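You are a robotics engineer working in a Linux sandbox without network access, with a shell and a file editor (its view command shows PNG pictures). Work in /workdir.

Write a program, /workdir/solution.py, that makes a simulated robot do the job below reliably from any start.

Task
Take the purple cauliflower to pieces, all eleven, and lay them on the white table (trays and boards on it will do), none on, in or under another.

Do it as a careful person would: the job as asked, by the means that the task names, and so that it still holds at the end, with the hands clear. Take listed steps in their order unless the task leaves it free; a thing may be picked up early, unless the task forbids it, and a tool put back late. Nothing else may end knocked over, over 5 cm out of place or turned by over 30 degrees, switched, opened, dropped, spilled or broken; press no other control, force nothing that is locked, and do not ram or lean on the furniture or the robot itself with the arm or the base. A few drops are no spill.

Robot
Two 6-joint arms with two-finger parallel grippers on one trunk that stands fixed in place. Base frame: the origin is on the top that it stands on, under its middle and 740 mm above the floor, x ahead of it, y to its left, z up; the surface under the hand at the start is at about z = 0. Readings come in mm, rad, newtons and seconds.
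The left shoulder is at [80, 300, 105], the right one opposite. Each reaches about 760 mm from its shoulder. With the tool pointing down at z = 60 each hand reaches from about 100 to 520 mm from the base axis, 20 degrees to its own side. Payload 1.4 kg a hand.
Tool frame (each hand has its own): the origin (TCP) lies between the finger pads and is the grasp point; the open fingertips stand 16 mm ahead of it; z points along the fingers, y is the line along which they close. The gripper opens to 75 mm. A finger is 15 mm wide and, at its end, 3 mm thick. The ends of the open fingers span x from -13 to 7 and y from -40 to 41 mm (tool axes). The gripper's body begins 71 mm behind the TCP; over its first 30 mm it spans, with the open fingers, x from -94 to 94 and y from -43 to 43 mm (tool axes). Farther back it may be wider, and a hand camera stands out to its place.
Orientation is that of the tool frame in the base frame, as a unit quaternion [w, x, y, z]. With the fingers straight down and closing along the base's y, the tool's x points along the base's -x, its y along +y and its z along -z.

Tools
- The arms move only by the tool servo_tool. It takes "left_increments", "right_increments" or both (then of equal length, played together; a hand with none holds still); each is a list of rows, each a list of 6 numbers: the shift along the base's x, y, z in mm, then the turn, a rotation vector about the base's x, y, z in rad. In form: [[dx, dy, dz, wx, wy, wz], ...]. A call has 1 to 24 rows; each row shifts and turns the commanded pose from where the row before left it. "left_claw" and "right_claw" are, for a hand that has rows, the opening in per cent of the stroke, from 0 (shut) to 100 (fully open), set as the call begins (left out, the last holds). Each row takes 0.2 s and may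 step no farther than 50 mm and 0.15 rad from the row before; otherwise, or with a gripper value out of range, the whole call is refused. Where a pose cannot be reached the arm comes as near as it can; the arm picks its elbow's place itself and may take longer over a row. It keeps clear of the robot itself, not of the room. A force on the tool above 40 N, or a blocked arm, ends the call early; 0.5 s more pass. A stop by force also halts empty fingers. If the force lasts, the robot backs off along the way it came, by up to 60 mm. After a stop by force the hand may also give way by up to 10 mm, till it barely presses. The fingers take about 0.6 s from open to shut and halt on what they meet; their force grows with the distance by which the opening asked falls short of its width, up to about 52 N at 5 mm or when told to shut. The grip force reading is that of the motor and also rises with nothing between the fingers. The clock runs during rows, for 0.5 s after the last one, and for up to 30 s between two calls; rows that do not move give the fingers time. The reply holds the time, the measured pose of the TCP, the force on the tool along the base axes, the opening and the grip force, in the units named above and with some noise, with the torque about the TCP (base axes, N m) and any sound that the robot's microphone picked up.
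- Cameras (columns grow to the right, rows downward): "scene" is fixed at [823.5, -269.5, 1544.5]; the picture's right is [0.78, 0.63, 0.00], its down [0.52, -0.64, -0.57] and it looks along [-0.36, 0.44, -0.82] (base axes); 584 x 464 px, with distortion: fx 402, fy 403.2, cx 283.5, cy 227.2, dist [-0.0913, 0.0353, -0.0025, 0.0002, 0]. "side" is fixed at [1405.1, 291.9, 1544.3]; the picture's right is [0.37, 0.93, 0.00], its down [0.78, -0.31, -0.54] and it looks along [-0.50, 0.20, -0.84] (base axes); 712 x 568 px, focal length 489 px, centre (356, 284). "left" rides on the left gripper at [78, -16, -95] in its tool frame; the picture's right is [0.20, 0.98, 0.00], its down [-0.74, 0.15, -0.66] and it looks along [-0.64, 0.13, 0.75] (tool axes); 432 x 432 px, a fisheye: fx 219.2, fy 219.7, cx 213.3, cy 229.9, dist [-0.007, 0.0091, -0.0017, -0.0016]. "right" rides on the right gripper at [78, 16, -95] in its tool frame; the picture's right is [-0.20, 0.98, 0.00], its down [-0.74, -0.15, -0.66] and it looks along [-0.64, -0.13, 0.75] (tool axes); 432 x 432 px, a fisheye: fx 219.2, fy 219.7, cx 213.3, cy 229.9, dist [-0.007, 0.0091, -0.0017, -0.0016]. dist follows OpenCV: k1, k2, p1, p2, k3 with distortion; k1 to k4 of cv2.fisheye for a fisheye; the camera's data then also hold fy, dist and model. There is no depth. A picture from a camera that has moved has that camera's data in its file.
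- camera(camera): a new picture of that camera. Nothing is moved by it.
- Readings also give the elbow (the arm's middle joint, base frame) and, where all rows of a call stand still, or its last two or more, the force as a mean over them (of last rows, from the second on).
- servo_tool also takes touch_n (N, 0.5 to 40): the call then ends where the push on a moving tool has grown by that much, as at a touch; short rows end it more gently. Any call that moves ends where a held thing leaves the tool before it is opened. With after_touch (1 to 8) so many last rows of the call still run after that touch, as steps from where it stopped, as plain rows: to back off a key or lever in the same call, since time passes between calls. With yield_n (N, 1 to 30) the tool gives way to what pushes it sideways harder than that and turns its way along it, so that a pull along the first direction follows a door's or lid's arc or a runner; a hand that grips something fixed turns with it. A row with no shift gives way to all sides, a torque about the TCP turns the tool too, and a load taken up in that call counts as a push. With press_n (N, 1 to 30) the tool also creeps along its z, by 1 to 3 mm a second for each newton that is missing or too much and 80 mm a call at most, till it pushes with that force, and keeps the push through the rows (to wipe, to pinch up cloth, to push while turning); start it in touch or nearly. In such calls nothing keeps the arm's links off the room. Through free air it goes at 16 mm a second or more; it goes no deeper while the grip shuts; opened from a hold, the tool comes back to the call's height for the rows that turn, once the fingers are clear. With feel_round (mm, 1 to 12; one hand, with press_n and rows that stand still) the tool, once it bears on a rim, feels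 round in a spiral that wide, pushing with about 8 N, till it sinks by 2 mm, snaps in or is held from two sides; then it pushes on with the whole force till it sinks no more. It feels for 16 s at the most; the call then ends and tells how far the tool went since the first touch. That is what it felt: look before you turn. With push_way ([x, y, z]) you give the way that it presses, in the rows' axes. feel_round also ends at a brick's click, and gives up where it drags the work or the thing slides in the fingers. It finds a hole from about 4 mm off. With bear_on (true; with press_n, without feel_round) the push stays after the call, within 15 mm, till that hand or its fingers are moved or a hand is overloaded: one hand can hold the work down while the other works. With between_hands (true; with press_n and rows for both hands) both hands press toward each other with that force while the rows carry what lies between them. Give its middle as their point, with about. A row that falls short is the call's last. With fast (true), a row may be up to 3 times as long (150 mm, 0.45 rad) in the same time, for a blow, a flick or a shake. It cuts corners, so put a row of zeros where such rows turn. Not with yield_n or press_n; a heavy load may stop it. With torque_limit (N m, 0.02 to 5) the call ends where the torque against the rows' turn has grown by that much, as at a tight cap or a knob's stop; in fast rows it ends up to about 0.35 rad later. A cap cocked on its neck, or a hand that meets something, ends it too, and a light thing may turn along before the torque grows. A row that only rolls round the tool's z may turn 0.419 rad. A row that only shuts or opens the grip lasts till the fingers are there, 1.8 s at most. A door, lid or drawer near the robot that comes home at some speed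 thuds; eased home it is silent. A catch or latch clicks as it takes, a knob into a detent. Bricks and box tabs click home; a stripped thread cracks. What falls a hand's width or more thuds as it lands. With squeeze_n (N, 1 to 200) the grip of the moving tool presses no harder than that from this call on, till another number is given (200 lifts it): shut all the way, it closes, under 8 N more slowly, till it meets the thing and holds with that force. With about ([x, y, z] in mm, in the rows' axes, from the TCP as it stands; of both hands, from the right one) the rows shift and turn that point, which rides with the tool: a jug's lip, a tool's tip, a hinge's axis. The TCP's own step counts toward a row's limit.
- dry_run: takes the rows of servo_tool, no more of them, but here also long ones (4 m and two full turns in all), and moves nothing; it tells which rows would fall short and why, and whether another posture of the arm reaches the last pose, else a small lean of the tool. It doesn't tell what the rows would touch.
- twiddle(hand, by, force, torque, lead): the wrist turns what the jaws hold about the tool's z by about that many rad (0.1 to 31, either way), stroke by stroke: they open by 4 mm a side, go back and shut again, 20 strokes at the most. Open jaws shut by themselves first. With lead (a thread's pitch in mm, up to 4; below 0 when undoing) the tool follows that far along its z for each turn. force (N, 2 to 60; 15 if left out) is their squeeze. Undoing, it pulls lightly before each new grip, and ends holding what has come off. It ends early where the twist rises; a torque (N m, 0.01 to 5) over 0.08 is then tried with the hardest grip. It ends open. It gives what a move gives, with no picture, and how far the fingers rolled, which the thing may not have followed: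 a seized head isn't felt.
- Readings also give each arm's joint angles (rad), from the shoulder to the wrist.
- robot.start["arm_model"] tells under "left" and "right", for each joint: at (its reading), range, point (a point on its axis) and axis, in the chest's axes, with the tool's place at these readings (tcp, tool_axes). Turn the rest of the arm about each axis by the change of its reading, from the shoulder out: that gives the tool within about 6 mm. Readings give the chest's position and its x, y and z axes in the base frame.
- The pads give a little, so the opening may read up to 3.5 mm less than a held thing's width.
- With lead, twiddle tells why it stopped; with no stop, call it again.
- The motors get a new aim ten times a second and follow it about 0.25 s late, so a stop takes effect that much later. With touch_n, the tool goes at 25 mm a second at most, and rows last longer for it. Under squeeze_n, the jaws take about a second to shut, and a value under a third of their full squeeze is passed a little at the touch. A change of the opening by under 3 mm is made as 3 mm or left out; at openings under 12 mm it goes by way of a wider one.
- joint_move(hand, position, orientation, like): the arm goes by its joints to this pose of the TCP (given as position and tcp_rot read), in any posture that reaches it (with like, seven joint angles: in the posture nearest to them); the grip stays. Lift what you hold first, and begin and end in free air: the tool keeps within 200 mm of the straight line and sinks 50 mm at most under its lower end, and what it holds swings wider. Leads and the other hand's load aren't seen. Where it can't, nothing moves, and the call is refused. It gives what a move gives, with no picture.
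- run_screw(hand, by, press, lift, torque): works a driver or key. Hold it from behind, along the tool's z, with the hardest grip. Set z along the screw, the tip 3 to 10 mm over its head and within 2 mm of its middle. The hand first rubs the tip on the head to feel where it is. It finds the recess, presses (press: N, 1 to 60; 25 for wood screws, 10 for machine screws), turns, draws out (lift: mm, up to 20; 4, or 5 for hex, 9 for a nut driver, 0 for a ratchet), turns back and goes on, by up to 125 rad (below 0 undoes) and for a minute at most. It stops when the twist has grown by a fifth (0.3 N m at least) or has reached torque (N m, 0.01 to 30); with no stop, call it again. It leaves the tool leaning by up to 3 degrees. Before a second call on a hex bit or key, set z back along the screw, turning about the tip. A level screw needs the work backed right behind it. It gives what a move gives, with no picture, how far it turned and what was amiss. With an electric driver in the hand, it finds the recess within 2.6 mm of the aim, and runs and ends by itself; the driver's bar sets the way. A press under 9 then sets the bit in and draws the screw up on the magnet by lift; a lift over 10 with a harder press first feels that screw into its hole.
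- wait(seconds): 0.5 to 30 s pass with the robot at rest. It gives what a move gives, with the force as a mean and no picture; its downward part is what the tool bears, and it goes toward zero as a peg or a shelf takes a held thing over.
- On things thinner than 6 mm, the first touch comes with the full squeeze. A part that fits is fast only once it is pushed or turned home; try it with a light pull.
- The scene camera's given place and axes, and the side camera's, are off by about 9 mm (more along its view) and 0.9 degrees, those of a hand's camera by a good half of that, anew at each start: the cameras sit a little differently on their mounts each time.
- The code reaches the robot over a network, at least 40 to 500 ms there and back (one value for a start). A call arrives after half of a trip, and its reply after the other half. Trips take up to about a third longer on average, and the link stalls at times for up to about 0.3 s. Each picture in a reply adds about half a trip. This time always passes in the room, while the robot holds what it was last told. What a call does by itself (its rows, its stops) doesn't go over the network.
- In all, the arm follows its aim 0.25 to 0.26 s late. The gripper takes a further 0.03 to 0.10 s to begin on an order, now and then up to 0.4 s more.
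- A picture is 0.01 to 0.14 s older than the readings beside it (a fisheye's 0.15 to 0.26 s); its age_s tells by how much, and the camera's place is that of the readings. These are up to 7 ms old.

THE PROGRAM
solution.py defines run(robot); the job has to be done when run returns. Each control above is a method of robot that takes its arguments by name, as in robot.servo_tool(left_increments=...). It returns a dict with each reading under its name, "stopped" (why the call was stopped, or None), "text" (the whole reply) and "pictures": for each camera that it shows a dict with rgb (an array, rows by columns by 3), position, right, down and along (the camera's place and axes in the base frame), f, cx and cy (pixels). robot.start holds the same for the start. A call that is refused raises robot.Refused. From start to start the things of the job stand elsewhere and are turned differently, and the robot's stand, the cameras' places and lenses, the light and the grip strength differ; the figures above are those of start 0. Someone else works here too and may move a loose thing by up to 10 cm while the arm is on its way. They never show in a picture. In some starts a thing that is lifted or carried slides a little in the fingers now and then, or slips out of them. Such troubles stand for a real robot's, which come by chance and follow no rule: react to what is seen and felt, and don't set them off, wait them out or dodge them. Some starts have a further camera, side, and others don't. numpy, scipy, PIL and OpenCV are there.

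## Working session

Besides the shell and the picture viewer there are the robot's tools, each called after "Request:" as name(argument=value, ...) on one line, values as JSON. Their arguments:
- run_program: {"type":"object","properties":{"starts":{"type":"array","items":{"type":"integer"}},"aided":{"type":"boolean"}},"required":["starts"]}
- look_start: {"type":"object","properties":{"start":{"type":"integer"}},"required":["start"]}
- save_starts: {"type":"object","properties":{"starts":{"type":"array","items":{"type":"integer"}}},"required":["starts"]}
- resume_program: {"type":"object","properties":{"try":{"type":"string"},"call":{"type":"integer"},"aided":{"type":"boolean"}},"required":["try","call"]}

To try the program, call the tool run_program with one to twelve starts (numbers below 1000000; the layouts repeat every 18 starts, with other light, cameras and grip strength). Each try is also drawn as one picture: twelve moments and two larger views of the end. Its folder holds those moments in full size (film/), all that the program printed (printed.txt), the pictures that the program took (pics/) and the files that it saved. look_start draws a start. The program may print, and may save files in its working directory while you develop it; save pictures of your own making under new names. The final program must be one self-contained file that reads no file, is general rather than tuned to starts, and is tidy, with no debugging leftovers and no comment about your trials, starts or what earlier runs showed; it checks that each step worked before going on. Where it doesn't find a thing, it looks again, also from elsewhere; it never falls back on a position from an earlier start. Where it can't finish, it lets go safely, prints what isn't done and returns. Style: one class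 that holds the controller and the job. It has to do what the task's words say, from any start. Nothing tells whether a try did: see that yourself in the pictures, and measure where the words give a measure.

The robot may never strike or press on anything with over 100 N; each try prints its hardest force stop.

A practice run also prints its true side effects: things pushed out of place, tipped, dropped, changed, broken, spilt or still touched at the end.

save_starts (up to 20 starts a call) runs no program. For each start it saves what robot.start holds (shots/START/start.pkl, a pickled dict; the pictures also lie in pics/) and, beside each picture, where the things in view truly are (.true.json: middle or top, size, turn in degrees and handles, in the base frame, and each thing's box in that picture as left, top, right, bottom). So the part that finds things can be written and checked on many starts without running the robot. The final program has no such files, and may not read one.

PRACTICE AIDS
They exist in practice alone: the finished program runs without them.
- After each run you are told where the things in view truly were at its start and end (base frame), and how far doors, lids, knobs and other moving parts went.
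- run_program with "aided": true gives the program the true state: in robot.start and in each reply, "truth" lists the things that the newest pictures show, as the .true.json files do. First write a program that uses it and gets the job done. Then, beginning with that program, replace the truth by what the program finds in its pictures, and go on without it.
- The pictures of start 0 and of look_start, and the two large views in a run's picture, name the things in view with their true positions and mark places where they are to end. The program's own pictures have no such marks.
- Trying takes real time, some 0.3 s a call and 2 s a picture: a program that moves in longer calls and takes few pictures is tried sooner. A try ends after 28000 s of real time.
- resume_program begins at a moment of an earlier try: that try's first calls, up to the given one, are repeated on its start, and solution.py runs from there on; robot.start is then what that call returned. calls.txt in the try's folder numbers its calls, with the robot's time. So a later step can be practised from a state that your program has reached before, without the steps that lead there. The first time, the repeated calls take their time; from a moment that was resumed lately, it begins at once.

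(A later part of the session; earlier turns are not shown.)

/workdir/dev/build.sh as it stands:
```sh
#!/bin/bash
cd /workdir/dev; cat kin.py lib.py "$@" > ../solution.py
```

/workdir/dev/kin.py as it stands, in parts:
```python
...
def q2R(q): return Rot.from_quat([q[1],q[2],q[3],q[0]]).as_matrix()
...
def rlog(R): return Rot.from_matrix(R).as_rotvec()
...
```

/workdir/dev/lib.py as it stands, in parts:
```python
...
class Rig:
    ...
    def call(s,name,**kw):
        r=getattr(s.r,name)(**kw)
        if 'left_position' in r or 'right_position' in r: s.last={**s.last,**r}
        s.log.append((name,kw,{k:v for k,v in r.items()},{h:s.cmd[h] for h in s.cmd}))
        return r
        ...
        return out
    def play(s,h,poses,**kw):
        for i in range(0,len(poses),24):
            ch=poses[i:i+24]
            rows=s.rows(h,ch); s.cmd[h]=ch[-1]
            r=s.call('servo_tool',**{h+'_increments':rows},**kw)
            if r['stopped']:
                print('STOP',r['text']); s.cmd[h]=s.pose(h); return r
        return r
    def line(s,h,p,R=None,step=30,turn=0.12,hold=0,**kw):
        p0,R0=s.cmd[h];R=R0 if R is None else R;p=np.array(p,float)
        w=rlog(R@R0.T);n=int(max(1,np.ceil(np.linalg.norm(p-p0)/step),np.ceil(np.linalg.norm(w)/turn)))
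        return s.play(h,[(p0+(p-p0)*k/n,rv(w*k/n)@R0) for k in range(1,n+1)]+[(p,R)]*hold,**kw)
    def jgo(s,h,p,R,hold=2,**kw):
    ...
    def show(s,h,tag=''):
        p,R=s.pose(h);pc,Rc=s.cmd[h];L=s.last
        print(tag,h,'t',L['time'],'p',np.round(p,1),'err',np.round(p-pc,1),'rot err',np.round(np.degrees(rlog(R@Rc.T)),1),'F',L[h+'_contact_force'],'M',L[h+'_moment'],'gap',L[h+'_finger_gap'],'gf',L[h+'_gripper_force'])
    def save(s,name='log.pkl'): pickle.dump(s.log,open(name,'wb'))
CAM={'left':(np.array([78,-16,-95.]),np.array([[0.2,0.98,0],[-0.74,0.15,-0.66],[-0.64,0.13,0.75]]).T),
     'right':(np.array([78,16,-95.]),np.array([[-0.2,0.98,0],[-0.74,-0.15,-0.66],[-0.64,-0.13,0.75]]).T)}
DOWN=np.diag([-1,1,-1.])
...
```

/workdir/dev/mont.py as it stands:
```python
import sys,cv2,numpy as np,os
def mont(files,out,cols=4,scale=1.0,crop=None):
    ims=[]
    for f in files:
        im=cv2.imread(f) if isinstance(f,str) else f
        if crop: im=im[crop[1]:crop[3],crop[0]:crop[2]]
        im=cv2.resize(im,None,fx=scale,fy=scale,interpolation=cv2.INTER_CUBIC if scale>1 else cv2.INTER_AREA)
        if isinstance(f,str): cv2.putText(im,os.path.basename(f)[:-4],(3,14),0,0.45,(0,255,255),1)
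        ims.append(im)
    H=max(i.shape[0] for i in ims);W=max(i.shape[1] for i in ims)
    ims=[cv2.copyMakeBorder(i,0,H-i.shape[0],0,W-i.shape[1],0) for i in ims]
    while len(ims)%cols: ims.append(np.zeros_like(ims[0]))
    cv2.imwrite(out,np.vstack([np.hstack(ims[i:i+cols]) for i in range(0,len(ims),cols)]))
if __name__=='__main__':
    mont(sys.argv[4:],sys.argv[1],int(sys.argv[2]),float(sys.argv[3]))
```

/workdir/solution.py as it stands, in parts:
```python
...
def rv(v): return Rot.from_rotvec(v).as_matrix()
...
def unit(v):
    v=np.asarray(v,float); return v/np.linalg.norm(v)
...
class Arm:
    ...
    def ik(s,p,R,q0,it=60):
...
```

View /workdir/tmp/m.png

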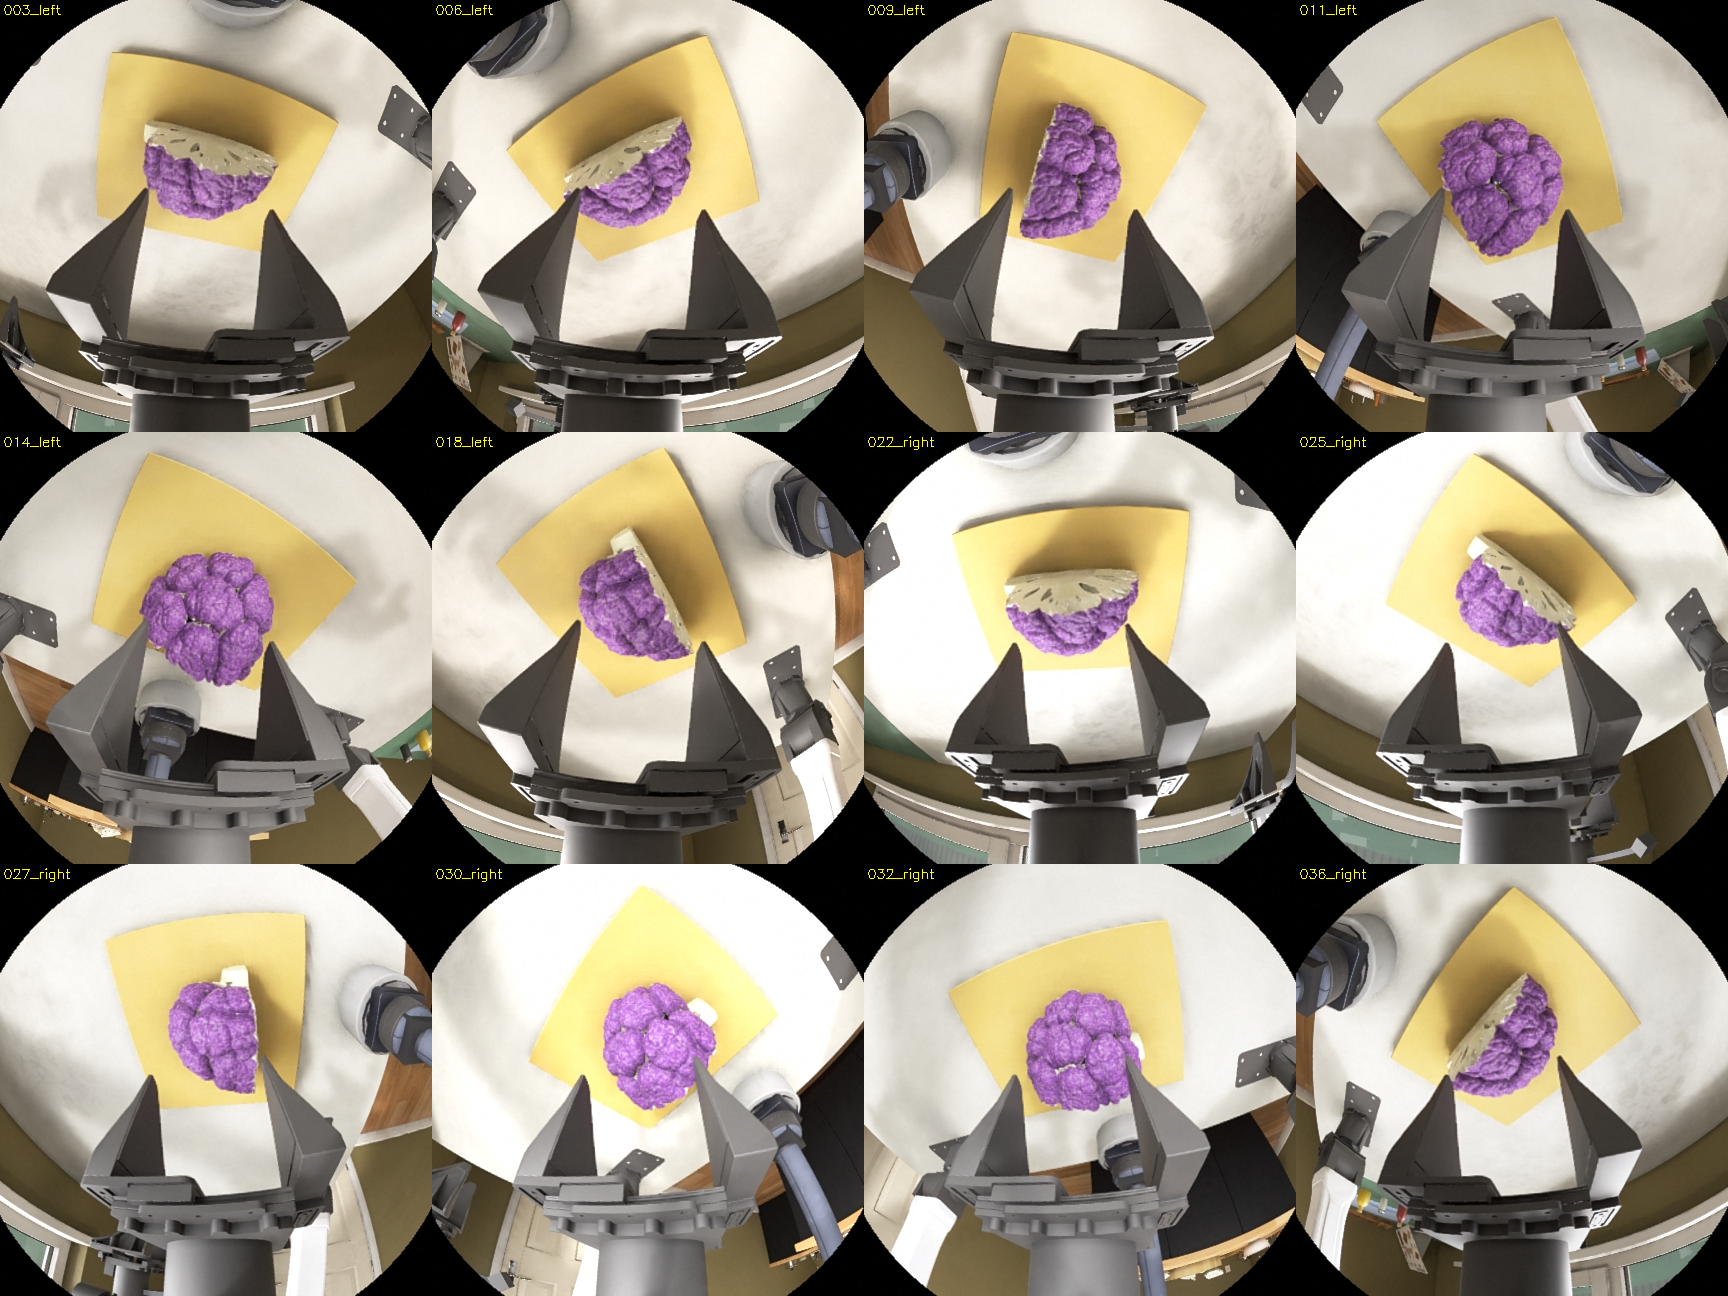

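```bash
cd /workdir/dev; cat >> lib.py <<'EOF'
def campose(h,eye,at,up):
    """tool pose that puts the camera at eye looking at 'at' with picture-up near 'up'"""
    z=unit(np.array(at,float)-eye);d=-np.array(up,float);d=unit(d-z*(d@z));x=np.cross(d,z)
    Rc=np.column_stack([x,d,z]);t,C=CAM[h];u,_,v=np.linalg.svd(C);C=u@v
    R=Rc@C.T
    return np.array(eye,float)-R@t,R
def Zr(a): return rv([0,0,np.radians(a)])
EOF
cat > e2.py <<'EOF'
def views(h,arm,c,lst):
    out=[]
    for az,el,d in lst:
        u=np.array([np.cos(np.radians(az))*np.cos(np.radians(el)),np.sin(np.radians(az))*np.cos(np.radians(el)),np.sin(np.radians(el))])
        best=None
        for roll in range(-180,180,15):
          for off in (0,15,30):
            eye=c+u*d
            up=rv(u*np.radians(roll))@unit(np.array([0,0,1.])-u*u[2])
            at=c-up*d*np.tan(np.radians(off))
            p,R=campose(h,eye,at,up)
            pts=[p+R@np.array(x) for x in([0,40,16],[0,-40,16],[-94,43,-71],[-94,-43,-71],[40,43,-71],[40,-43,-71],[-44,0,-200],[78,0,-110],[-10,40,-30],[-10,-40,-30])]
            if min(x[2] for x in pts)<35: continue
            if min(np.linalg.norm(x-c) for x in pts)<90: continue
            if min(np.hypot(x[0]+0,x[1]) for x in pts)<90: continue
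            q,e=arm.ik(p,R,arm.at)
            if e>1: continue
            cost=np.abs(q-arm.at).sum()+off*0.03
            if best is None or cost<best[0]: best=(cost,p,R,roll,off)
        print(h,az,el,d,None if best is None else (best[0].round(2),best[1].round(),best[3:]))
        if best: out.append(best[1:3])
    return out
L={'right':[(-90,20,150),(-90,35,150),(-60,20,160),(-120,25,160),(-150,30,160),(-30,25,160),(0,25,160)],
   'left':[(90,20,150),(90,35,150),(120,25,160),(150,30,160),(60,25,160),(30,25,160),(0,50,160)]}
def run(robot):
    g=Rig(robot)
    c=np.array([190.,10,45])
    for h in L:
        for p,R in views(h,g.arm[h],c,L[h]):
            g.line(h,g.cmd[h][0]+[0,0,70])
            g.jgo(h,p+[0,0,70],R,hold=0)
            g.line(h,p,R,hold=3)
            g.show(h)
            g.call('camera',camera=h)
        g.line(h,g.cmd[h][0]+[0,0,70])
        g.jgo(h,[330,260 if h=='left' else -260,150],DOWN)
    g.save()
EOF
./build.sh e2.py; cd ..; python3 -c "
from solution import *
st=pickle.load(open('shots/4/start.pkl','rb'))
for h in L: views(h,Arm(st['arm_model'][h],np.array([0,0,105.])),np.array([190.,10,45]),L[h])
"
```

```text
right -90 20 150 None
right -90 35 150 None
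right -60 20 160 None
right -120 25 160 None
right -150 30 160 None
right -30 25 160 None
right 0 25 160 None
left 90 20 150 None
left 90 35 150 None
left 120 25 160 None
left 150 30 160 None
left 60 25 160 None
left 30 25 160 None
left 0 50 160 None
```

```bash
cd /workdir/dev; sed -i 's/for off in (0,15,30):/for off in (0,15,30,38):/; s/<90: continue$/<85: continue/' e2.py; python3 - <<'EOF'
s=open('e2.py').read()
i=s.index("L={");j=s.index("def run")
s=s[:i]+"""L={'right':[(-90,15,200),(-90,25,200),(-90,40,190),(-60,20,200),(-120,25,200),(-140,30,190),(-30,25,200),(0,25,200)],
   'left':[(90,20,200),(90,35,200),(120,25,200),(140,30,190),(60,25,200),(30,25,200),(0,50,200)]}
"""+s[j:]
open('e2.py','w').write(s)
EOF
./build.sh e2.py; cd ..; python3 -c "
from solution import *
st=pickle.load(open('shots/4/start.pkl','rb'))
for h in L: views(h,Arm(st['arm_model'][h],np.array([0,0,105.])),np.array([190.,10,45]),L[h])
"
```

```text
right -90 15 200 (np.float64(5.0), array([248., -74.,  84.]), (105, 30))
right -90 25 200 (np.float64(4.58), array([248., -66.,  98.]), (105, 30))
right -90 40 190 (np.float64(4.03), array([242., -33., 120.]), (120, 30))
right -60 20 200 (np.float64(3.89), array([302., -35.,  79.]), (90, 38))
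right -120 25 200 (np.float64(5.53), array([174., -48., 136.]), (165, 30))
right -140 30 190 (np.float64(6.07), array([168., -29., 136.]), (165, 30))
right -30 25 200 (np.float64(4.83), array([232., -83.,  84.]), (-90, 30))
right 0 25 200 None
left 90 20 200 (np.float64(4.61), array([248.,  91.,  91.]), (-105, 30))
left 90 35 200 (np.float64(4.02), array([248.,  76., 110.]), (-105, 30))
left 120 25 200 (np.float64(5.37), array([174.,  68., 136.]), (-165, 30))
left 140 30 190 (np.float64(5.75), array([148.,  25., 136.]), (165, 30))
left 60 25 200 (np.float64(3.63), array([300.,  52.,  88.]), (-90, 38))
left 30 25 200 None
left 0 50 200 None
```

Request:
run_program(starts=[4], aided=true)

```text
start 4: the program crashed; ended at 3 s after 2 calls; force stops 0; side effects: none; picture: runs/003_start4/film.png
truly, at the start (base frame, mm): white table top [345.0, -31.0, 0.0], turned 90.0 degrees; purple cauliflower middle [179.0, -9.0, 31.0], turned 85.0 degrees; purple floret middle [184.0, 53.0, 30.0], turned 85.0 degrees; purple floret middle [184.0, 41.0, 55.0], turned 85.0 degrees; purple floret middle [207.0, 39.0, 33.0], turned 85.0 degrees; purple floret middle [181.0, 16.0, 71.0], turned 85.0 degrees; purple floret middle [205.0, 17.0, 56.0], turned 85.0 degrees; purple floret middle [220.0, 12.0, 32.0], turned 85.0 degrees; purple floret middle [186.0, -12.0, 67.0], turned 85.0 degrees; purple floret middle [213.0, -13.0, 38.0], turned 85.0 degrees; purple floret middle [180.0, -29.0, 55.0], turned 85.0 degrees; purple floret middle [199.0, -30.0, 35.0], turned 85.0 degrees; yellow parts board middle [198.0, 10.0, 6.0], turned -95.0 degrees
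truly, at the end (base frame, mm): white table top [345.0, -31.0, 0.0], turned 90.0 degrees; purple cauliflower middle [179.0, -9.0, 31.0], turned 85.0 degrees; purple floret middle [184.0, 53.0, 30.0], turned 85.0 degrees; purple floret middle [184.0, 41.0, 55.0], turned 85.0 degrees; purple floret middle [207.0, 39.0, 33.0], turned 85.0 degrees; purple floret middle [181.0, 16.0, 71.0], turned 85.0 degrees; purple floret middle [205.0, 17.0, 56.0], turned 85.0 degrees; purple floret middle [220.0, 12.0, 32.0], turned 85.0 degrees; purple floret middle [186.0, -12.0, 67.0], turned 85.0 degrees; purple floret middle [213.0, -13.0, 38.0], turned 85.0 degrees; purple floret middle [180.0, -29.0, 55.0], turned 85.0 degrees; purple floret middle [199.0, -30.0, 35.0], turned 85.0 degrees; yellow parts board middle [198.0, 10.0, 6.0], turned -95.0 degrees
right -90 15 200 (np.float64(5.0), array([248., -74.,  84.]), (105, 30))
right -90 25 200 (np.float64(4.58), array([248., -66.,  98.]), (105, 30))
right -90 40 190 (np.float64(4.03), array([242., -33., 120.]), (120, 30))
right -60 20 200 (np.float64(3.89), array([302., -35.,  79.]), (90, 38))
right -120 25 200 (np.float64(5.53), array([174., -48., 136.]), (165, 30))
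right -140 30 190 (np.float64(6.07), array([168., -29., 136.]), (165, 30))
right -30 25 200 (np.float64(4.83), array([232., -83.,  84.]), (-90, 30))
right 0 25 200 None
Traceback (most recent call last):
  File "solution.py", line 127, in run
    g.jgo(h,p+[0,0,70],R,hold=0)
    ~~~~~^^^^^^^^^^^^^^^^^^^^^^^
  File "solution.py", line 81, in jgo
    return s.play(h,ps[1:]+[ps[-1]]*hold,**kw)
           ~~~~~~^^^^^^^^^^^^^^^^^^^^^^^^^^^^^
  File "solution.py", line 64, in play
    r=s.call('servo_tool',**{h+'_increments':rows},**kw)
  File "solution.py", line 51, in call
    r=getattr(s.r,name)(**kw)
Refused: row 1 steps farther than a row can; nothing moved
```

```bash
cd /workdir/dev; python3 - <<'EOF'
s=open('lib.py').read()
s=s.replace("""    def play(s,h,poses,**kw):
""","""    def play(s,h,poses,**kw):
        out=[];p0,R0=s.cmd[h]
        for p,R in poses:
            w=rlog(R@R0.T);n=int(max(1,np.ceil(np.linalg.norm(p-p0)/48),np.ceil(np.linalg.norm(w)/0.145)))
            out+=[(p0+(p-p0)*k/n,rv(w*k/n)@R0) for k in range(1,n+1)];p0,R0=p,R
        poses=out
""")
open('lib.py','w').write(s)
s=open('e2.py').read()
s=s.replace("""            g.line(h,g.cmd[h][0]+[0,0,70])
            g.jgo(h,p+[0,0,70],R,hold=0)""","""            if g.cmd[h][0][2]<110: g.line(h,[*g.cmd[h][0][:2],140])
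            g.jgo(h,[p[0],p[1],140],R,hold=0)""").replace("        g.line(h,g.cmd[h][0]+[0,0,70])\n","        g.line(h,[*g.cmd[h][0][:2],140])\n")
open('e2.py','w').write(s)
EOF
./build.sh e2.py
```

```text
(no output)
```

Request:
run_program(starts=[4], aided=true)

```text
start 4: the program ran to its end; ended at 80 s after 43 calls; force stops 0; side effects: none; picture: runs/004_start4/film.png
truly, at the start (base frame, mm): white table top [345.0, -31.0, 0.0], turned 90.0 degrees; purple cauliflower middle [179.0, -9.0, 31.0], turned 85.0 degrees; purple floret middle [184.0, 53.0, 30.0], turned 85.0 degrees; purple floret middle [184.0, 41.0, 55.0], turned 85.0 degrees; purple floret middle [207.0, 39.0, 33.0], turned 85.0 degrees; purple floret middle [181.0, 16.0, 71.0], turned 85.0 degrees; purple floret middle [205.0, 17.0, 56.0], turned 85.0 degrees; purple floret middle [220.0, 12.0, 32.0], turned 85.0 degrees; purple floret middle [186.0, -12.0, 67.0], turned 85.0 degrees; purple floret middle [213.0, -13.0, 38.0], turned 85.0 degrees; purple floret middle [180.0, -29.0, 55.0], turned 85.0 degrees; purple floret middle [199.0, -30.0, 35.0], turned 85.0 degrees; yellow parts board middle [198.0, 10.0, 6.0], turned -95.0 degrees
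truly, at the end (base frame, mm): white table top [345.0, -31.0, 0.0], turned 90.0 degrees; purple cauliflower middle [179.0, -9.0, 31.0], turned 85.0 degrees; purple floret middle [184.0, 53.0, 30.0], turned 85.0 degrees; purple floret middle [184.0, 41.0, 55.0], turned 85.0 degrees; purple floret middle [207.0, 39.0, 33.0], turned 85.0 degrees; purple floret middle [181.0, 16.0, 71.0], turned 85.0 degrees; purple floret middle [205.0, 17.0, 56.0], turned 85.0 degrees; purple floret middle [220.0, 12.0, 32.0], turned 85.0 degrees; purple floret middle [186.0, -12.0, 67.0], turned 85.0 degrees; purple floret middle [213.0, -13.0, 38.0], turned 85.0 degrees; purple floret middle [180.0, -29.0, 55.0], turned 85.0 degrees; purple floret middle [199.0, -30.0, 35.0], turned 85.0 degrees; yellow parts board middle [198.0, 10.0, 6.0], turned -95.0 degrees
., 136.]), (165, 30))
right -30 25 200 (np.float64(4.83), array([232., -83.,  84.]), (-90, 30))
right 0 25 200 None
 right t 5.7 p [251.5 -76.8  87.3] err [ 3.7 -2.5  3.8] rot err [-0.9 -0.1 -0.6] F [-0.3, -0.7, 0.5] M [-0.06, 0.02, -0.03] gap 75.1 gf 0.1
 right t 11.6 p [249.4 -66.9 104.5] err [ 1.6 -0.5  6.9] rot err [ 1.1 -0.5  0.2] F [0.2, -0.6, 0.3] M [0.04, 0.06, 0.02] gap 75.1 gf 0.1
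 right t 17.1 p [240.7 -34.3 128.5] err [-1.2 -1.1  8.3] rot err [ 0.7  0.3 -0.4] F [0.1, -0.1, 1.1] M [0.02, 0.05, -0.01] gap 75.1 gf 0.1
unreachable right [np.float64(301.7962067181325), np.float64(-34.90651486806554), 140] 10.558620361080527
 right t 20.4 p [297.6 -36.3  79.2] err [-4.2 -1.4 -0.2] rot err [-1.1 -0.7  0.8] F [-2.3, 0.7, 0.2] M [0.01, 0.0, -0.01] gap 75.1 gf 0.0
 right t 28.4 p [174.2 -48.9 137.8] err [-0.1 -0.5  1.8] rot err [-0.7  0.3  0.5] F [1.2, 0.3, 1.3] M [-0.05, 0.0, 0.04] gap 75.1 gf 0.0
 right t 32.5 p [168.2 -30.7 135.6] err [ 0.1 -2.  -0.2] rot err [-0.   0.2  0.3] F [0.2, -1.5, -0.7] M [-0.03, 0.02, 0.04] gap 75.1 gf 0.1
unreachable right [np.float64(231.81151541778044), np.float64(-83.23658567959261), 140] 48.1484547816762
 right t 39.2 p [205.4 -59.1 107.1] err [-26.4  24.1  23.3] rot err [ -7.5  52.2 -53.2] F [-1.0, 0.5, 1.0] M [-0.01, 0.04, -0.04] gap 75.1 gf 0.1
left 90 20 200 (np.float64(4.61), array([248.,  91.,  91.]), (-105, 30))
left 90 35 200 (np.float64(4.02), array([248.,  76., 110.]), (-105, 30))
left 120 25 200 (np.float64(5.37), array([174.,  68., 136.]), (-165, 30))
left 140 30 190 (np.float64(5.75), array([148.,  25., 136.]), (165, 30))
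left 60 25 200 (np.float64(3.63), array([300.,  52.,  88.]), (-90, 38))
left 30 25 200 None
left 0 50 200 None
 left t 53.3 p [250.8  92.3  93.2] err [3.  1.6 2.5] rot err [ 0.6 -0.6  0.7] F [0.4, -0.4, 0.5] M [0.05, 0.02, 0.01] gap 75.1 gf 0.0
 left t 58.8 p [249.3  75.8 116.6] err [ 1.5 -0.3  6.6] rot err [-1.1 -0.8 -0. ] F [0.6, 0.5, 1.5] M [-0.01, 0.0, -0.02] gap 75.1 gf 0.0
 left t 64.1 p [173.5  70.7 136.4] err [-0.8  2.3  0.4] rot err [ 0.8  0.3 -0.3] F [0.4, -0.7, 0.8] M [0.04, 0.03, -0.02] gap 75.1 gf 0.1
 left t 68.5 p [147.6  26.8 135.1] err [-0.6  1.8 -0.7] rot err [ 0.1  0.4 -0.6] F [0.2, 0.3, -0.2] M [-0.01, 0.03, -0.04] gap 75.1 gf 0.0
unreachable left [np.float64(300.1177983154592), np.float64(51.999426238784906), 140] 5.769890899036873
 left t 73.4 p [298.1  53.4  87.3] err [-2.   1.4 -0.2] rot err [ 0.6 -0.6 -0.5] F [-3.0, 0.2, 0.3] M [0.03, -0.02, -0.03] gap 75.1 gf 0.1
```

```bash
cd /workdir; python3 dev/mont.py tmp/m.png 4 1 $(ls runs/004_start4/pics/0*.png | grep -v 000_)
```

```text
(no output)
```

View /workdir/tmp/m.png

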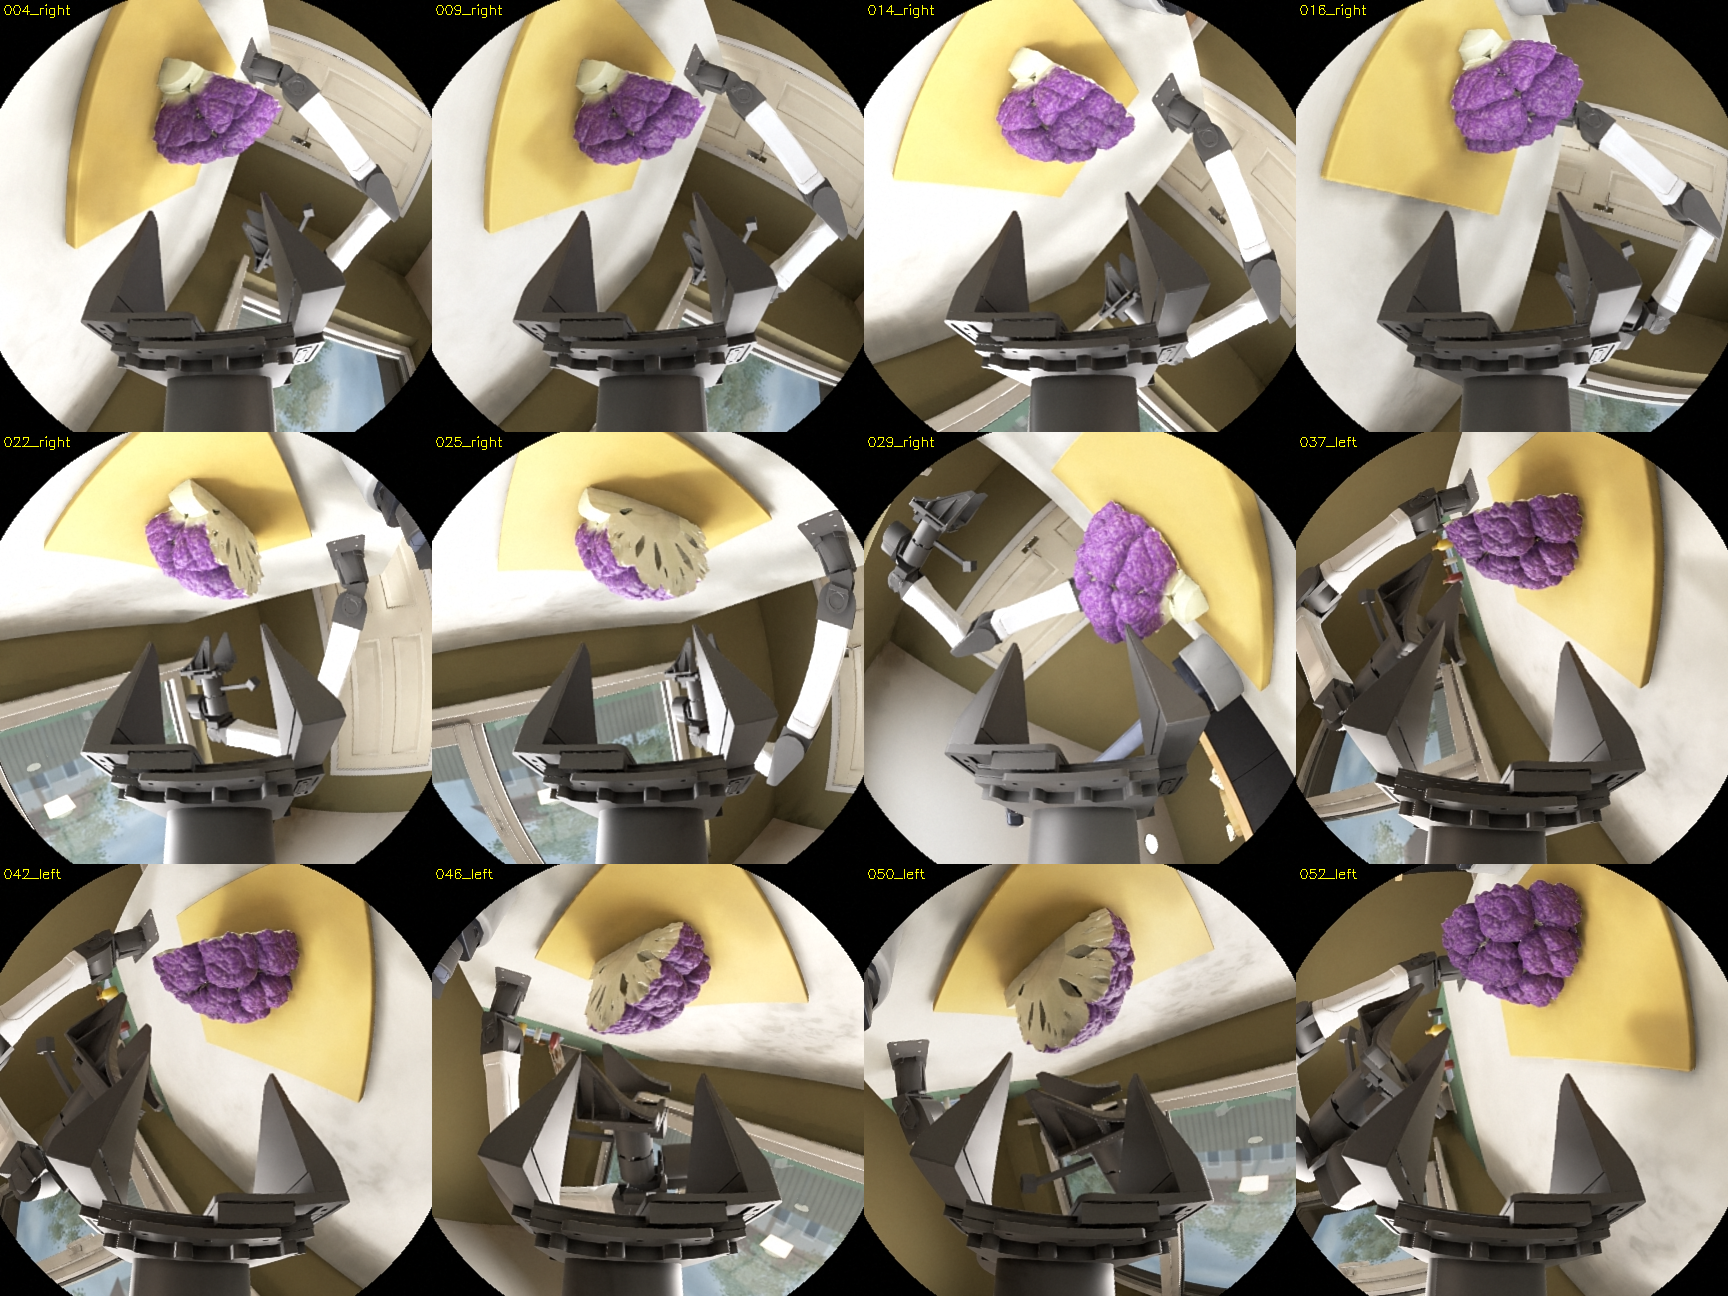

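```bash
cd /workdir; python3 - <<'EOF'
import sys;sys.path.insert(0,'dev')
from mont import *
P='runs/004_start4/pics/'
L=[('004_right',140,30),('014_right',120,25),('022_right',130,25),('025_right',130,30),('050_left',130,35),('029_right',190,55)]
mont([cv2.imread(P+n+'.png')[y:y+165,x:x+165] for n,x,y in L],'tmp/m.png',3,3.2)
EOF
```

```text
(no output)
```

View /workdir/tmp/m.png

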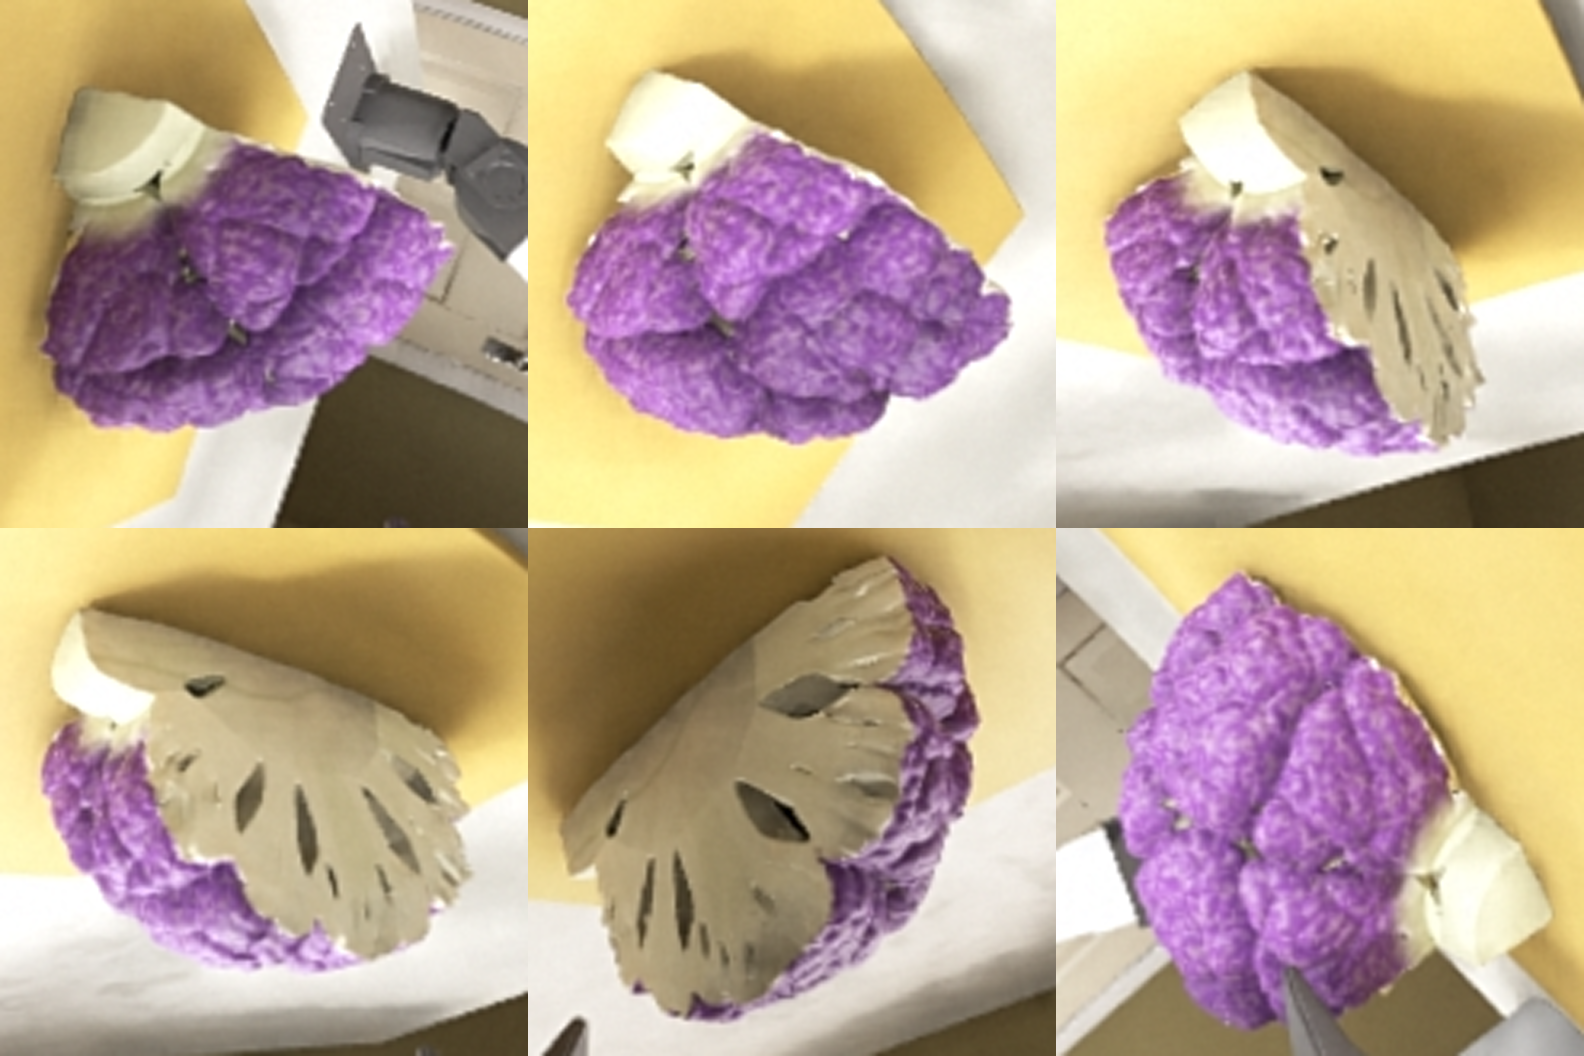

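```bash
cd /workdir/dev; cat > vis.py <<'EOF'
import cv2
from scipy.optimize import least_squares
from scipy import ndimage as ndi
class View:
    def __init__(s,pic):
        s.rgb=np.asarray(pic['rgb']); s.p=np.array(pic['position'],float)
        u,_,v=np.linalg.svd(np.column_stack([pic['right'],pic['down'],pic['along']])); s.R=u@v
        s.f=np.array([pic['f'],pic.get('fy',pic['f'])]); s.c=np.array([pic['cx'],pic['cy']])
        s.model=pic.get('model'); s.d=np.array(pic.get('dist',np.zeros(5)),float)
    def pix(s,Pc):
        if s.model=='fisheye':
            r=np.hypot(Pc[...,0],Pc[...,1])+1e-9; t=np.arctan2(r,Pc[...,2]); t2=np.minimum(t*t,2.0); k=s.d
            return Pc[...,:2]*(t*(1+t2*(k[0]+t2*(k[1]+t2*(k[2]+t2*k[3]))))/r)[...,None]*s.f+s.c
        x=Pc[...,0]/Pc[...,2];y=Pc[...,1]/Pc[...,2];r2=x*x+y*y;k=s.d
        g=1+r2*(k[0]+r2*(k[1]+r2*k[4]))
        return np.stack([x*g+2*k[2]*x*y+k[3]*(r2+2*x*x),y*g+k[2]*(r2+2*y*y)+2*k[3]*x*y],-1)*s.f+s.c
    def proj(s,P,p=None,R=None):
        p=s.p if p is None else p;R=s.R if R is None else R
        return s.pix((np.asarray(P,float)-p)@R)
    def ray(s,uv):
        m=(np.asarray(uv,float)-s.c)/s.f
        if s.model=='fisheye':
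            td=np.hypot(m[...,0],m[...,1])+1e-9;t=td.copy();k=s.d
            for _ in range(6):
                t2=np.minimum(t*t,2.0);t=td/(1+t2*(k[0]+t2*(k[1]+t2*(k[2]+t2*k[3]))))
            return np.concatenate([m*(np.sin(t)/td)[...,None],np.cos(t)[...,None]],-1)
        x=m.copy()
        for _ in range(6):
            h=np.concatenate([x,np.ones_like(x[...,:1])],-1);x=x+m-(s.pix(h)-s.c)/s.f
        h=np.concatenate([x,np.ones_like(x[...,:1])],-1);return h/np.linalg.norm(h,axis=-1,keepdims=True)
def samp(img,uv):
    sh=uv.shape[:-1];m=uv.reshape(-1,2).astype(np.float32);out=[]
    for i in range(0,len(m),30000):
        k=m[i:i+30000];o=cv2.remap(img,k[None,:,0],k[None,:,1],cv2.INTER_LINEAR,borderMode=cv2.BORDER_CONSTANT,borderValue=0)[0];out.append(o)
    return np.concatenate(out).reshape(sh+img.shape[2:])
def yellowness(rgb):
    f=rgb.astype(np.float32);r,g,b=f[...,0],f[...,1],f[...,2]
    return (np.minimum(r,g*1.15)-b)/(np.maximum(r,g)+15)
def purpleness(rgb):
    f=rgb.astype(np.float32);r,g,b=f[...,0],f[...,1],f[...,2]
    return (np.minimum(r,b)-g)/(np.maximum(r,b)+15)
def board_outline(eye,bc,Rb,n=40):
    """silhouette edges of the board box seen from eye: points + outward dirs (world)"""
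    e=Rb.T@(eye-bc);P=[];T=[];N=[]
    for ax,sg in((0,1),(0,-1),(1,1),(1,-1)):
        hw=(120,100);t=np.linspace(-0.93,0.93,n)*hw[1-ax]
        p=np.zeros((n,3));p[:,ax]=sg*hw[ax];p[:,1-ax]=t;p[:,2]=-6 if sg*e[ax]>hw[ax] else 6
        d=np.zeros(3);d[1-ax]=1;o=np.zeros(3);o[ax]=sg;o[2]=p[0,2]/6*0.01
        P.append(p);T.append(np.tile(d,(n,1)));N.append(np.tile(o,(n,1)))
    return np.vstack(P)@Rb.T+bc,np.vstack(T)@Rb.T,np.vstack(N)@Rb.T
def fit_board(v,bc,Rb,p=None,R=None,ranges=(30,15,8,4,3)):
    p=v.p.copy() if p is None else p;R=v.R.copy() if R is None else R
    Y=yellowness(v.rgb);G=v.rgb.min(2).astype(np.float32)
    for rg in ranges:
        P,T,N=board_outline(p,bc,Rb)
        uv=v.proj(P,p,R);t=v.proj(P+T,p,R)-uv;t/=np.linalg.norm(t,axis=1,keepdims=True);n=np.c_[-t[:,1],t[:,0]]
        n*=np.sign(((uv-v.proj(bc,p,R))*n).sum(1))[:,None]
        s=np.arange(-rg-3,rg+3.01,0.5);S=uv[:,None]+n[:,None]*s[None,:,None]
        y=samp(Y,S);gr=samp(G,S)
        d=y[:,:-4]-y[:,4:];k=d.argmax(1);i=np.arange(len(k))
        lo=np.clip(k-4,0,len(s)-1);hi=np.clip(k+8,0,len(s)-1)
        ok=(d[i,k]>0.08)&(y[i,lo]>0.2)&(y[i,hi]<0.2)&(y[i,hi]>-0.12)&(gr[i,hi]>100)&(k>0)&(k<d.shape[1]-1)
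        kk=np.clip(k,1,d.shape[1]-2);a,b,c=d[i,kk-1],d[i,kk],d[i,kk+1]
        off=s[kk+2]+0.5*np.clip(0.5*(a-c)/(a-2*b+c-1e-9),-1,1)
        tg=(uv+n*off[:,None])[ok];Po=P[ok];no=n[ok];p0,R0=p,R
        def res(x):
            pp=p0+x[:3];RR=rv(x[3:]/100)@R0
            return np.r_[((v.proj(Po,pp,RR)-tg)*no).sum(1),(pp-v.p)/15,rlog(RR@v.R.T)/0.1]
        r=least_squares(res,np.zeros(6),loss='soft_l1',f_scale=max(0.5,rg/8));p=p0+r.x[:3];R=rv(r.x[3:]/100)@R0
    return p,R,np.median(np.abs(r.fun[:-6])) if ok.sum() else 9,ok.reshape(4,-1).sum(1)
EOF
cat > an1.py <<'EOF'
exec(open('kin.py').read());exec(open('lib.py').read());exec(open('vis.py').read())
from mont import mont
np.set_printoptions(suppress=True,precision=1,linewidth=200)
out=[];ims=[]
for run in ['002_start4','004_start4']:
    log=pickle.load(open(f'../runs/{run}/log.pkl','rb'));last=None
    for name,kw,r,cmd in log:
        if name!='camera': last=r;continue
        h=kw['camera'];v=View(r['pictures'][h])
        bc=np.array([198.,10,6]);Rb=Zr(85)
        p,R,e,n=fit_board(v,bc,Rb)
        tp=np.array(last[h+'_position']);tR=q2R(last[h+'_tcp_rot'])
        dR=R@v.R.T;tcp=p+dR@(tp-v.p)
        w=np.degrees(rlog(dR))
        print(h,round(e,2),n,'dcam',p-v.p,'dtcp',tcp-tp,'rot',w,'rot tool',tR.T@w,'q',np.degrees(np.array(last[h+'_joint angles'])[J]).round())
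        out.append((h,r['pictures'][h],p,R,last,e,n))
        im=v.rgb[...,::-1].copy()
        for u in v.proj(board_outline(p,bc,Rb)[0],p,R): cv2.circle(im,tuple(int(round(x)) for x in u),1,(0,0,255),-1)
        ims.append(im)
pickle.dump(out,open('views4.pkl','wb'))
mont(ims,'../tmp/m.png',6,0.66)
print(r.keys())
EOF
python3 an1.py
```

```text
left 0.07 [31 40 26 32] dcam [4.8 4.4 1.8] dtcp [ 2.2  5.9 -0. ] rot [0.4 1.4 0.7] rot tool [-0.3  1.4 -0.7] q [60. 14. 87. 79. 89. 59.]
left 0.08 [40 31 39 36] dcam [3.8 1.1 0.9] dtcp [ 2.6  2.8 -0.6] rot [0.4 1.1 0.9] rot tool [ 0.4  1.1 -0.9] q [63. 16. 85. 79. 90. 19.]
left 0.08 [40 32 39 31] dcam [ 1.9 -0.8 -0.8] dtcp [ 1.5  0.1 -1.6] rot [0.4 0.9 0.8] rot tool [ 0.9  0.4 -0.8] q [ 66.  16.  85.  79.  90. -23.]
left 0.07 [40 32 35 40] dcam [-0.7 -0.2 -2.7] dtcp [-1.3 -0.  -2.6] rot [0.5 1.  0.9] rot tool [ 1.1 -0.3 -0.9] q [ 69.  15.  88.  79.  90. -65.]
left 0.12 [40 28 18 40] dcam [-2.9  0.9 -3.7] dtcp [-4.   0.5 -2.8] rot [0.5 0.9 0.9] rot tool [ 0.6 -0.8 -0.9] q [ 69.  10.  93.  78.  90. -99.]
left 0.09 [34 40 40 34] dcam [-0.   4.7 -0.1] dtcp [-2.8  5.8 -0.6] rot [0.5 1.4 0.5] rot tool [-1.3  0.6 -0.4] q [ 60.  10.  93.  78.  90. 104.]
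right 0.08 [40 40 40 27] dcam [-10.9   9.6   8.1] dtcp [-7.7  9.7 10.8] rot [-1.  -1.8  1.3] rot tool [ 1.1 -1.8 -1.2] q [62. 19. 82. 80. 89. 61.]
right 0.07 [34 40 40 40] dcam [-10.4   2.4  10.4] dtcp [-8.3  2.4 12. ] rot [-0.7 -1.8  1. ] rot tool [ 1.8 -0.8 -1. ] q [64. 20. 79. 80. 89. 20.]
right 0.1 [33 40 38 31] dcam [-8.1 -3.7 12. ] dtcp [-5.9 -4.  12.2] rot [-0.4 -2.2  0.9] rot tool [ 2.2  0.4 -1. ] q [ 67.  20.  79.  80.  89. -21.]
right 0.13 [34 40 35 40] dcam [-1.1 -3.5 15.5] dtcp [ 1.  -5.3 13.4] rot [-0.6 -2.   1.1] rot tool [ 1.   1.8 -1. ] q [ 70.  19.  83.  80.  89. -63.]
right 0.09 [30 40 19 40] dcam [ 3.  -1.3 16.5] dtcp [ 5.8 -3.3 13.8] rot [-0.5 -2.   1. ] rot tool [-0.1  2.1 -1. ] q [ 70.  14.  88.  78.  90. -98.]
right 0.08 [40 34 40 36] dcam [-7.4 13.7  8.7] dtcp [-2.9 13.5 11.1] rot [-0.9 -1.7  1.5] rot tool [-0.6 -1.9 -1.5] q [ 62.  14.  89.  78.  89. 105.]
right 0.06 [11 31 29 40] dcam [ -9.5 -14.    4.4] dtcp [ -8.2 -14.7   4.9] rot [-1.2 -2.6 -0.4] rot tool [ 2.  -0.4 -2.1] q [ 17.   4. 134.  23.  20.  -3.]
right 0.06 [14 30 30 40] dcam [ -9.2 -13.    6. ] dtcp [ -7.8 -13.6   6.8] rot [-1.  -2.6 -0.1] rot tool [ 1.8 -0.5 -2.1] q [ 22.   1. 127.  33.  28.  -1.]
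right 0.06 [19 27 29 40] dcam [ -9.2 -10.3   8.5] dtcp [ -7.6 -10.9   9.1] rot [-1.  -2.5  0.2] rot tool [ 2.1 -0.4 -1.7] q [ 36.   0. 113.  46.  48.  -1.]
right 0.09 [20 21 11 40] dcam [ -4.2 -14.    5.3] dtcp [ -4.1 -14.    5.3] rot [-0.4 -3.2  0.9] rot tool [ 2.1  0.4 -2.6] q [ 24.  40.  86.  78.  23. -36.]
right 0.07 [18 27 32 26] dcam [-13.7 -10.2   2. ] dtcp [-13.4 -10.5   3. ] rot [-1.2 -2.4 -0.3] rot tool [ 1.9 -0.1 -2. ] q [ 65. -38. 141.  23.  91.   6.]
right 0.09 [21 29 18 18] dcam [-18.   -2.6   1.4] dtcp [-17.8  -2.7   4.2] rot [-1.5 -2.6 -0. ] rot tool [ 1.8 -1.  -2.1] q [ 78. -27. 133.  30. 115.  30.]
right 0.09 [16 31 20 28] dcam [  2.1 -15.5  -3.6] dtcp [  2.6 -13.7  -7.1] rot [-0.5 -2.4 -1.3] rot tool [ 0.3  1.7 -2.1] q [ 32. -34. 175. -34.  27. -71.]
left 0.06 [20 13 24 40] dcam [4.9 4.4 3.9] dtcp [4.7 4.3 3.9] rot [-0.5  0.9  0.1] rot tool [ 0.7 -0.  -0.8] q [ 16.   3. 130.  36.  24. -11.]
left 0.07 [31 18 27 40] dcam [4.5 3.5 3.3] dtcp [3.8 3.3 2.9] rot [-0.4  1.   0.1] rot tool [ 0.7  0.2 -0.8] q [ 23.  -0. 120.  46.  38.  -2.]
left 0.07 [29 19 13 26] dcam [0.7 5.3 0.6] dtcp [-0.5  4.3 -1.1] rot [ 0.5  0.7 -0.7] rot tool [0.7 0.8 0.1] q [ 62. -44. 143.  27.  89.   4.]
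left 0.09 [25 23  3 20] dcam [ 1.1  4.8 -0.4] dtcp [ 0.2  4.1 -2.6] rot [ 0.9  0.6 -0.5] rot tool [0.6 0.8 0.6] q [ 91. -18. 127.  38. 128.  14.]
left 0.1 [15 16  5 40] dcam [ 4.3 -0.5  2.4] dtcp [ 5.4 -0.3  2.2] rot [0.  0.4 0.7] rot tool [ 0.1 -0.5 -0.7] q [ 23.  36.  87.  78.  28. -34.]
dict_keys(['stopped', 'text', 'time', 'left_position', 'left_tcp_rot', 'left_contact_force', 'left_mean force', 'left_moment', 'left_finger_gap', 'left_gripper_force', 'left_joint angles', 'left_elbow', 'right_position', 'right_tcp_rot', 'right_contact_force', 'right_mean force', 'right_moment', 'right_finger_gap', 'right_gripper_force', 'right_joint angles', 'right_elbow', "left joints allow a turn about the tool's z of", 'chest position', 'chest axes', 'truth', 'pictures'])
```

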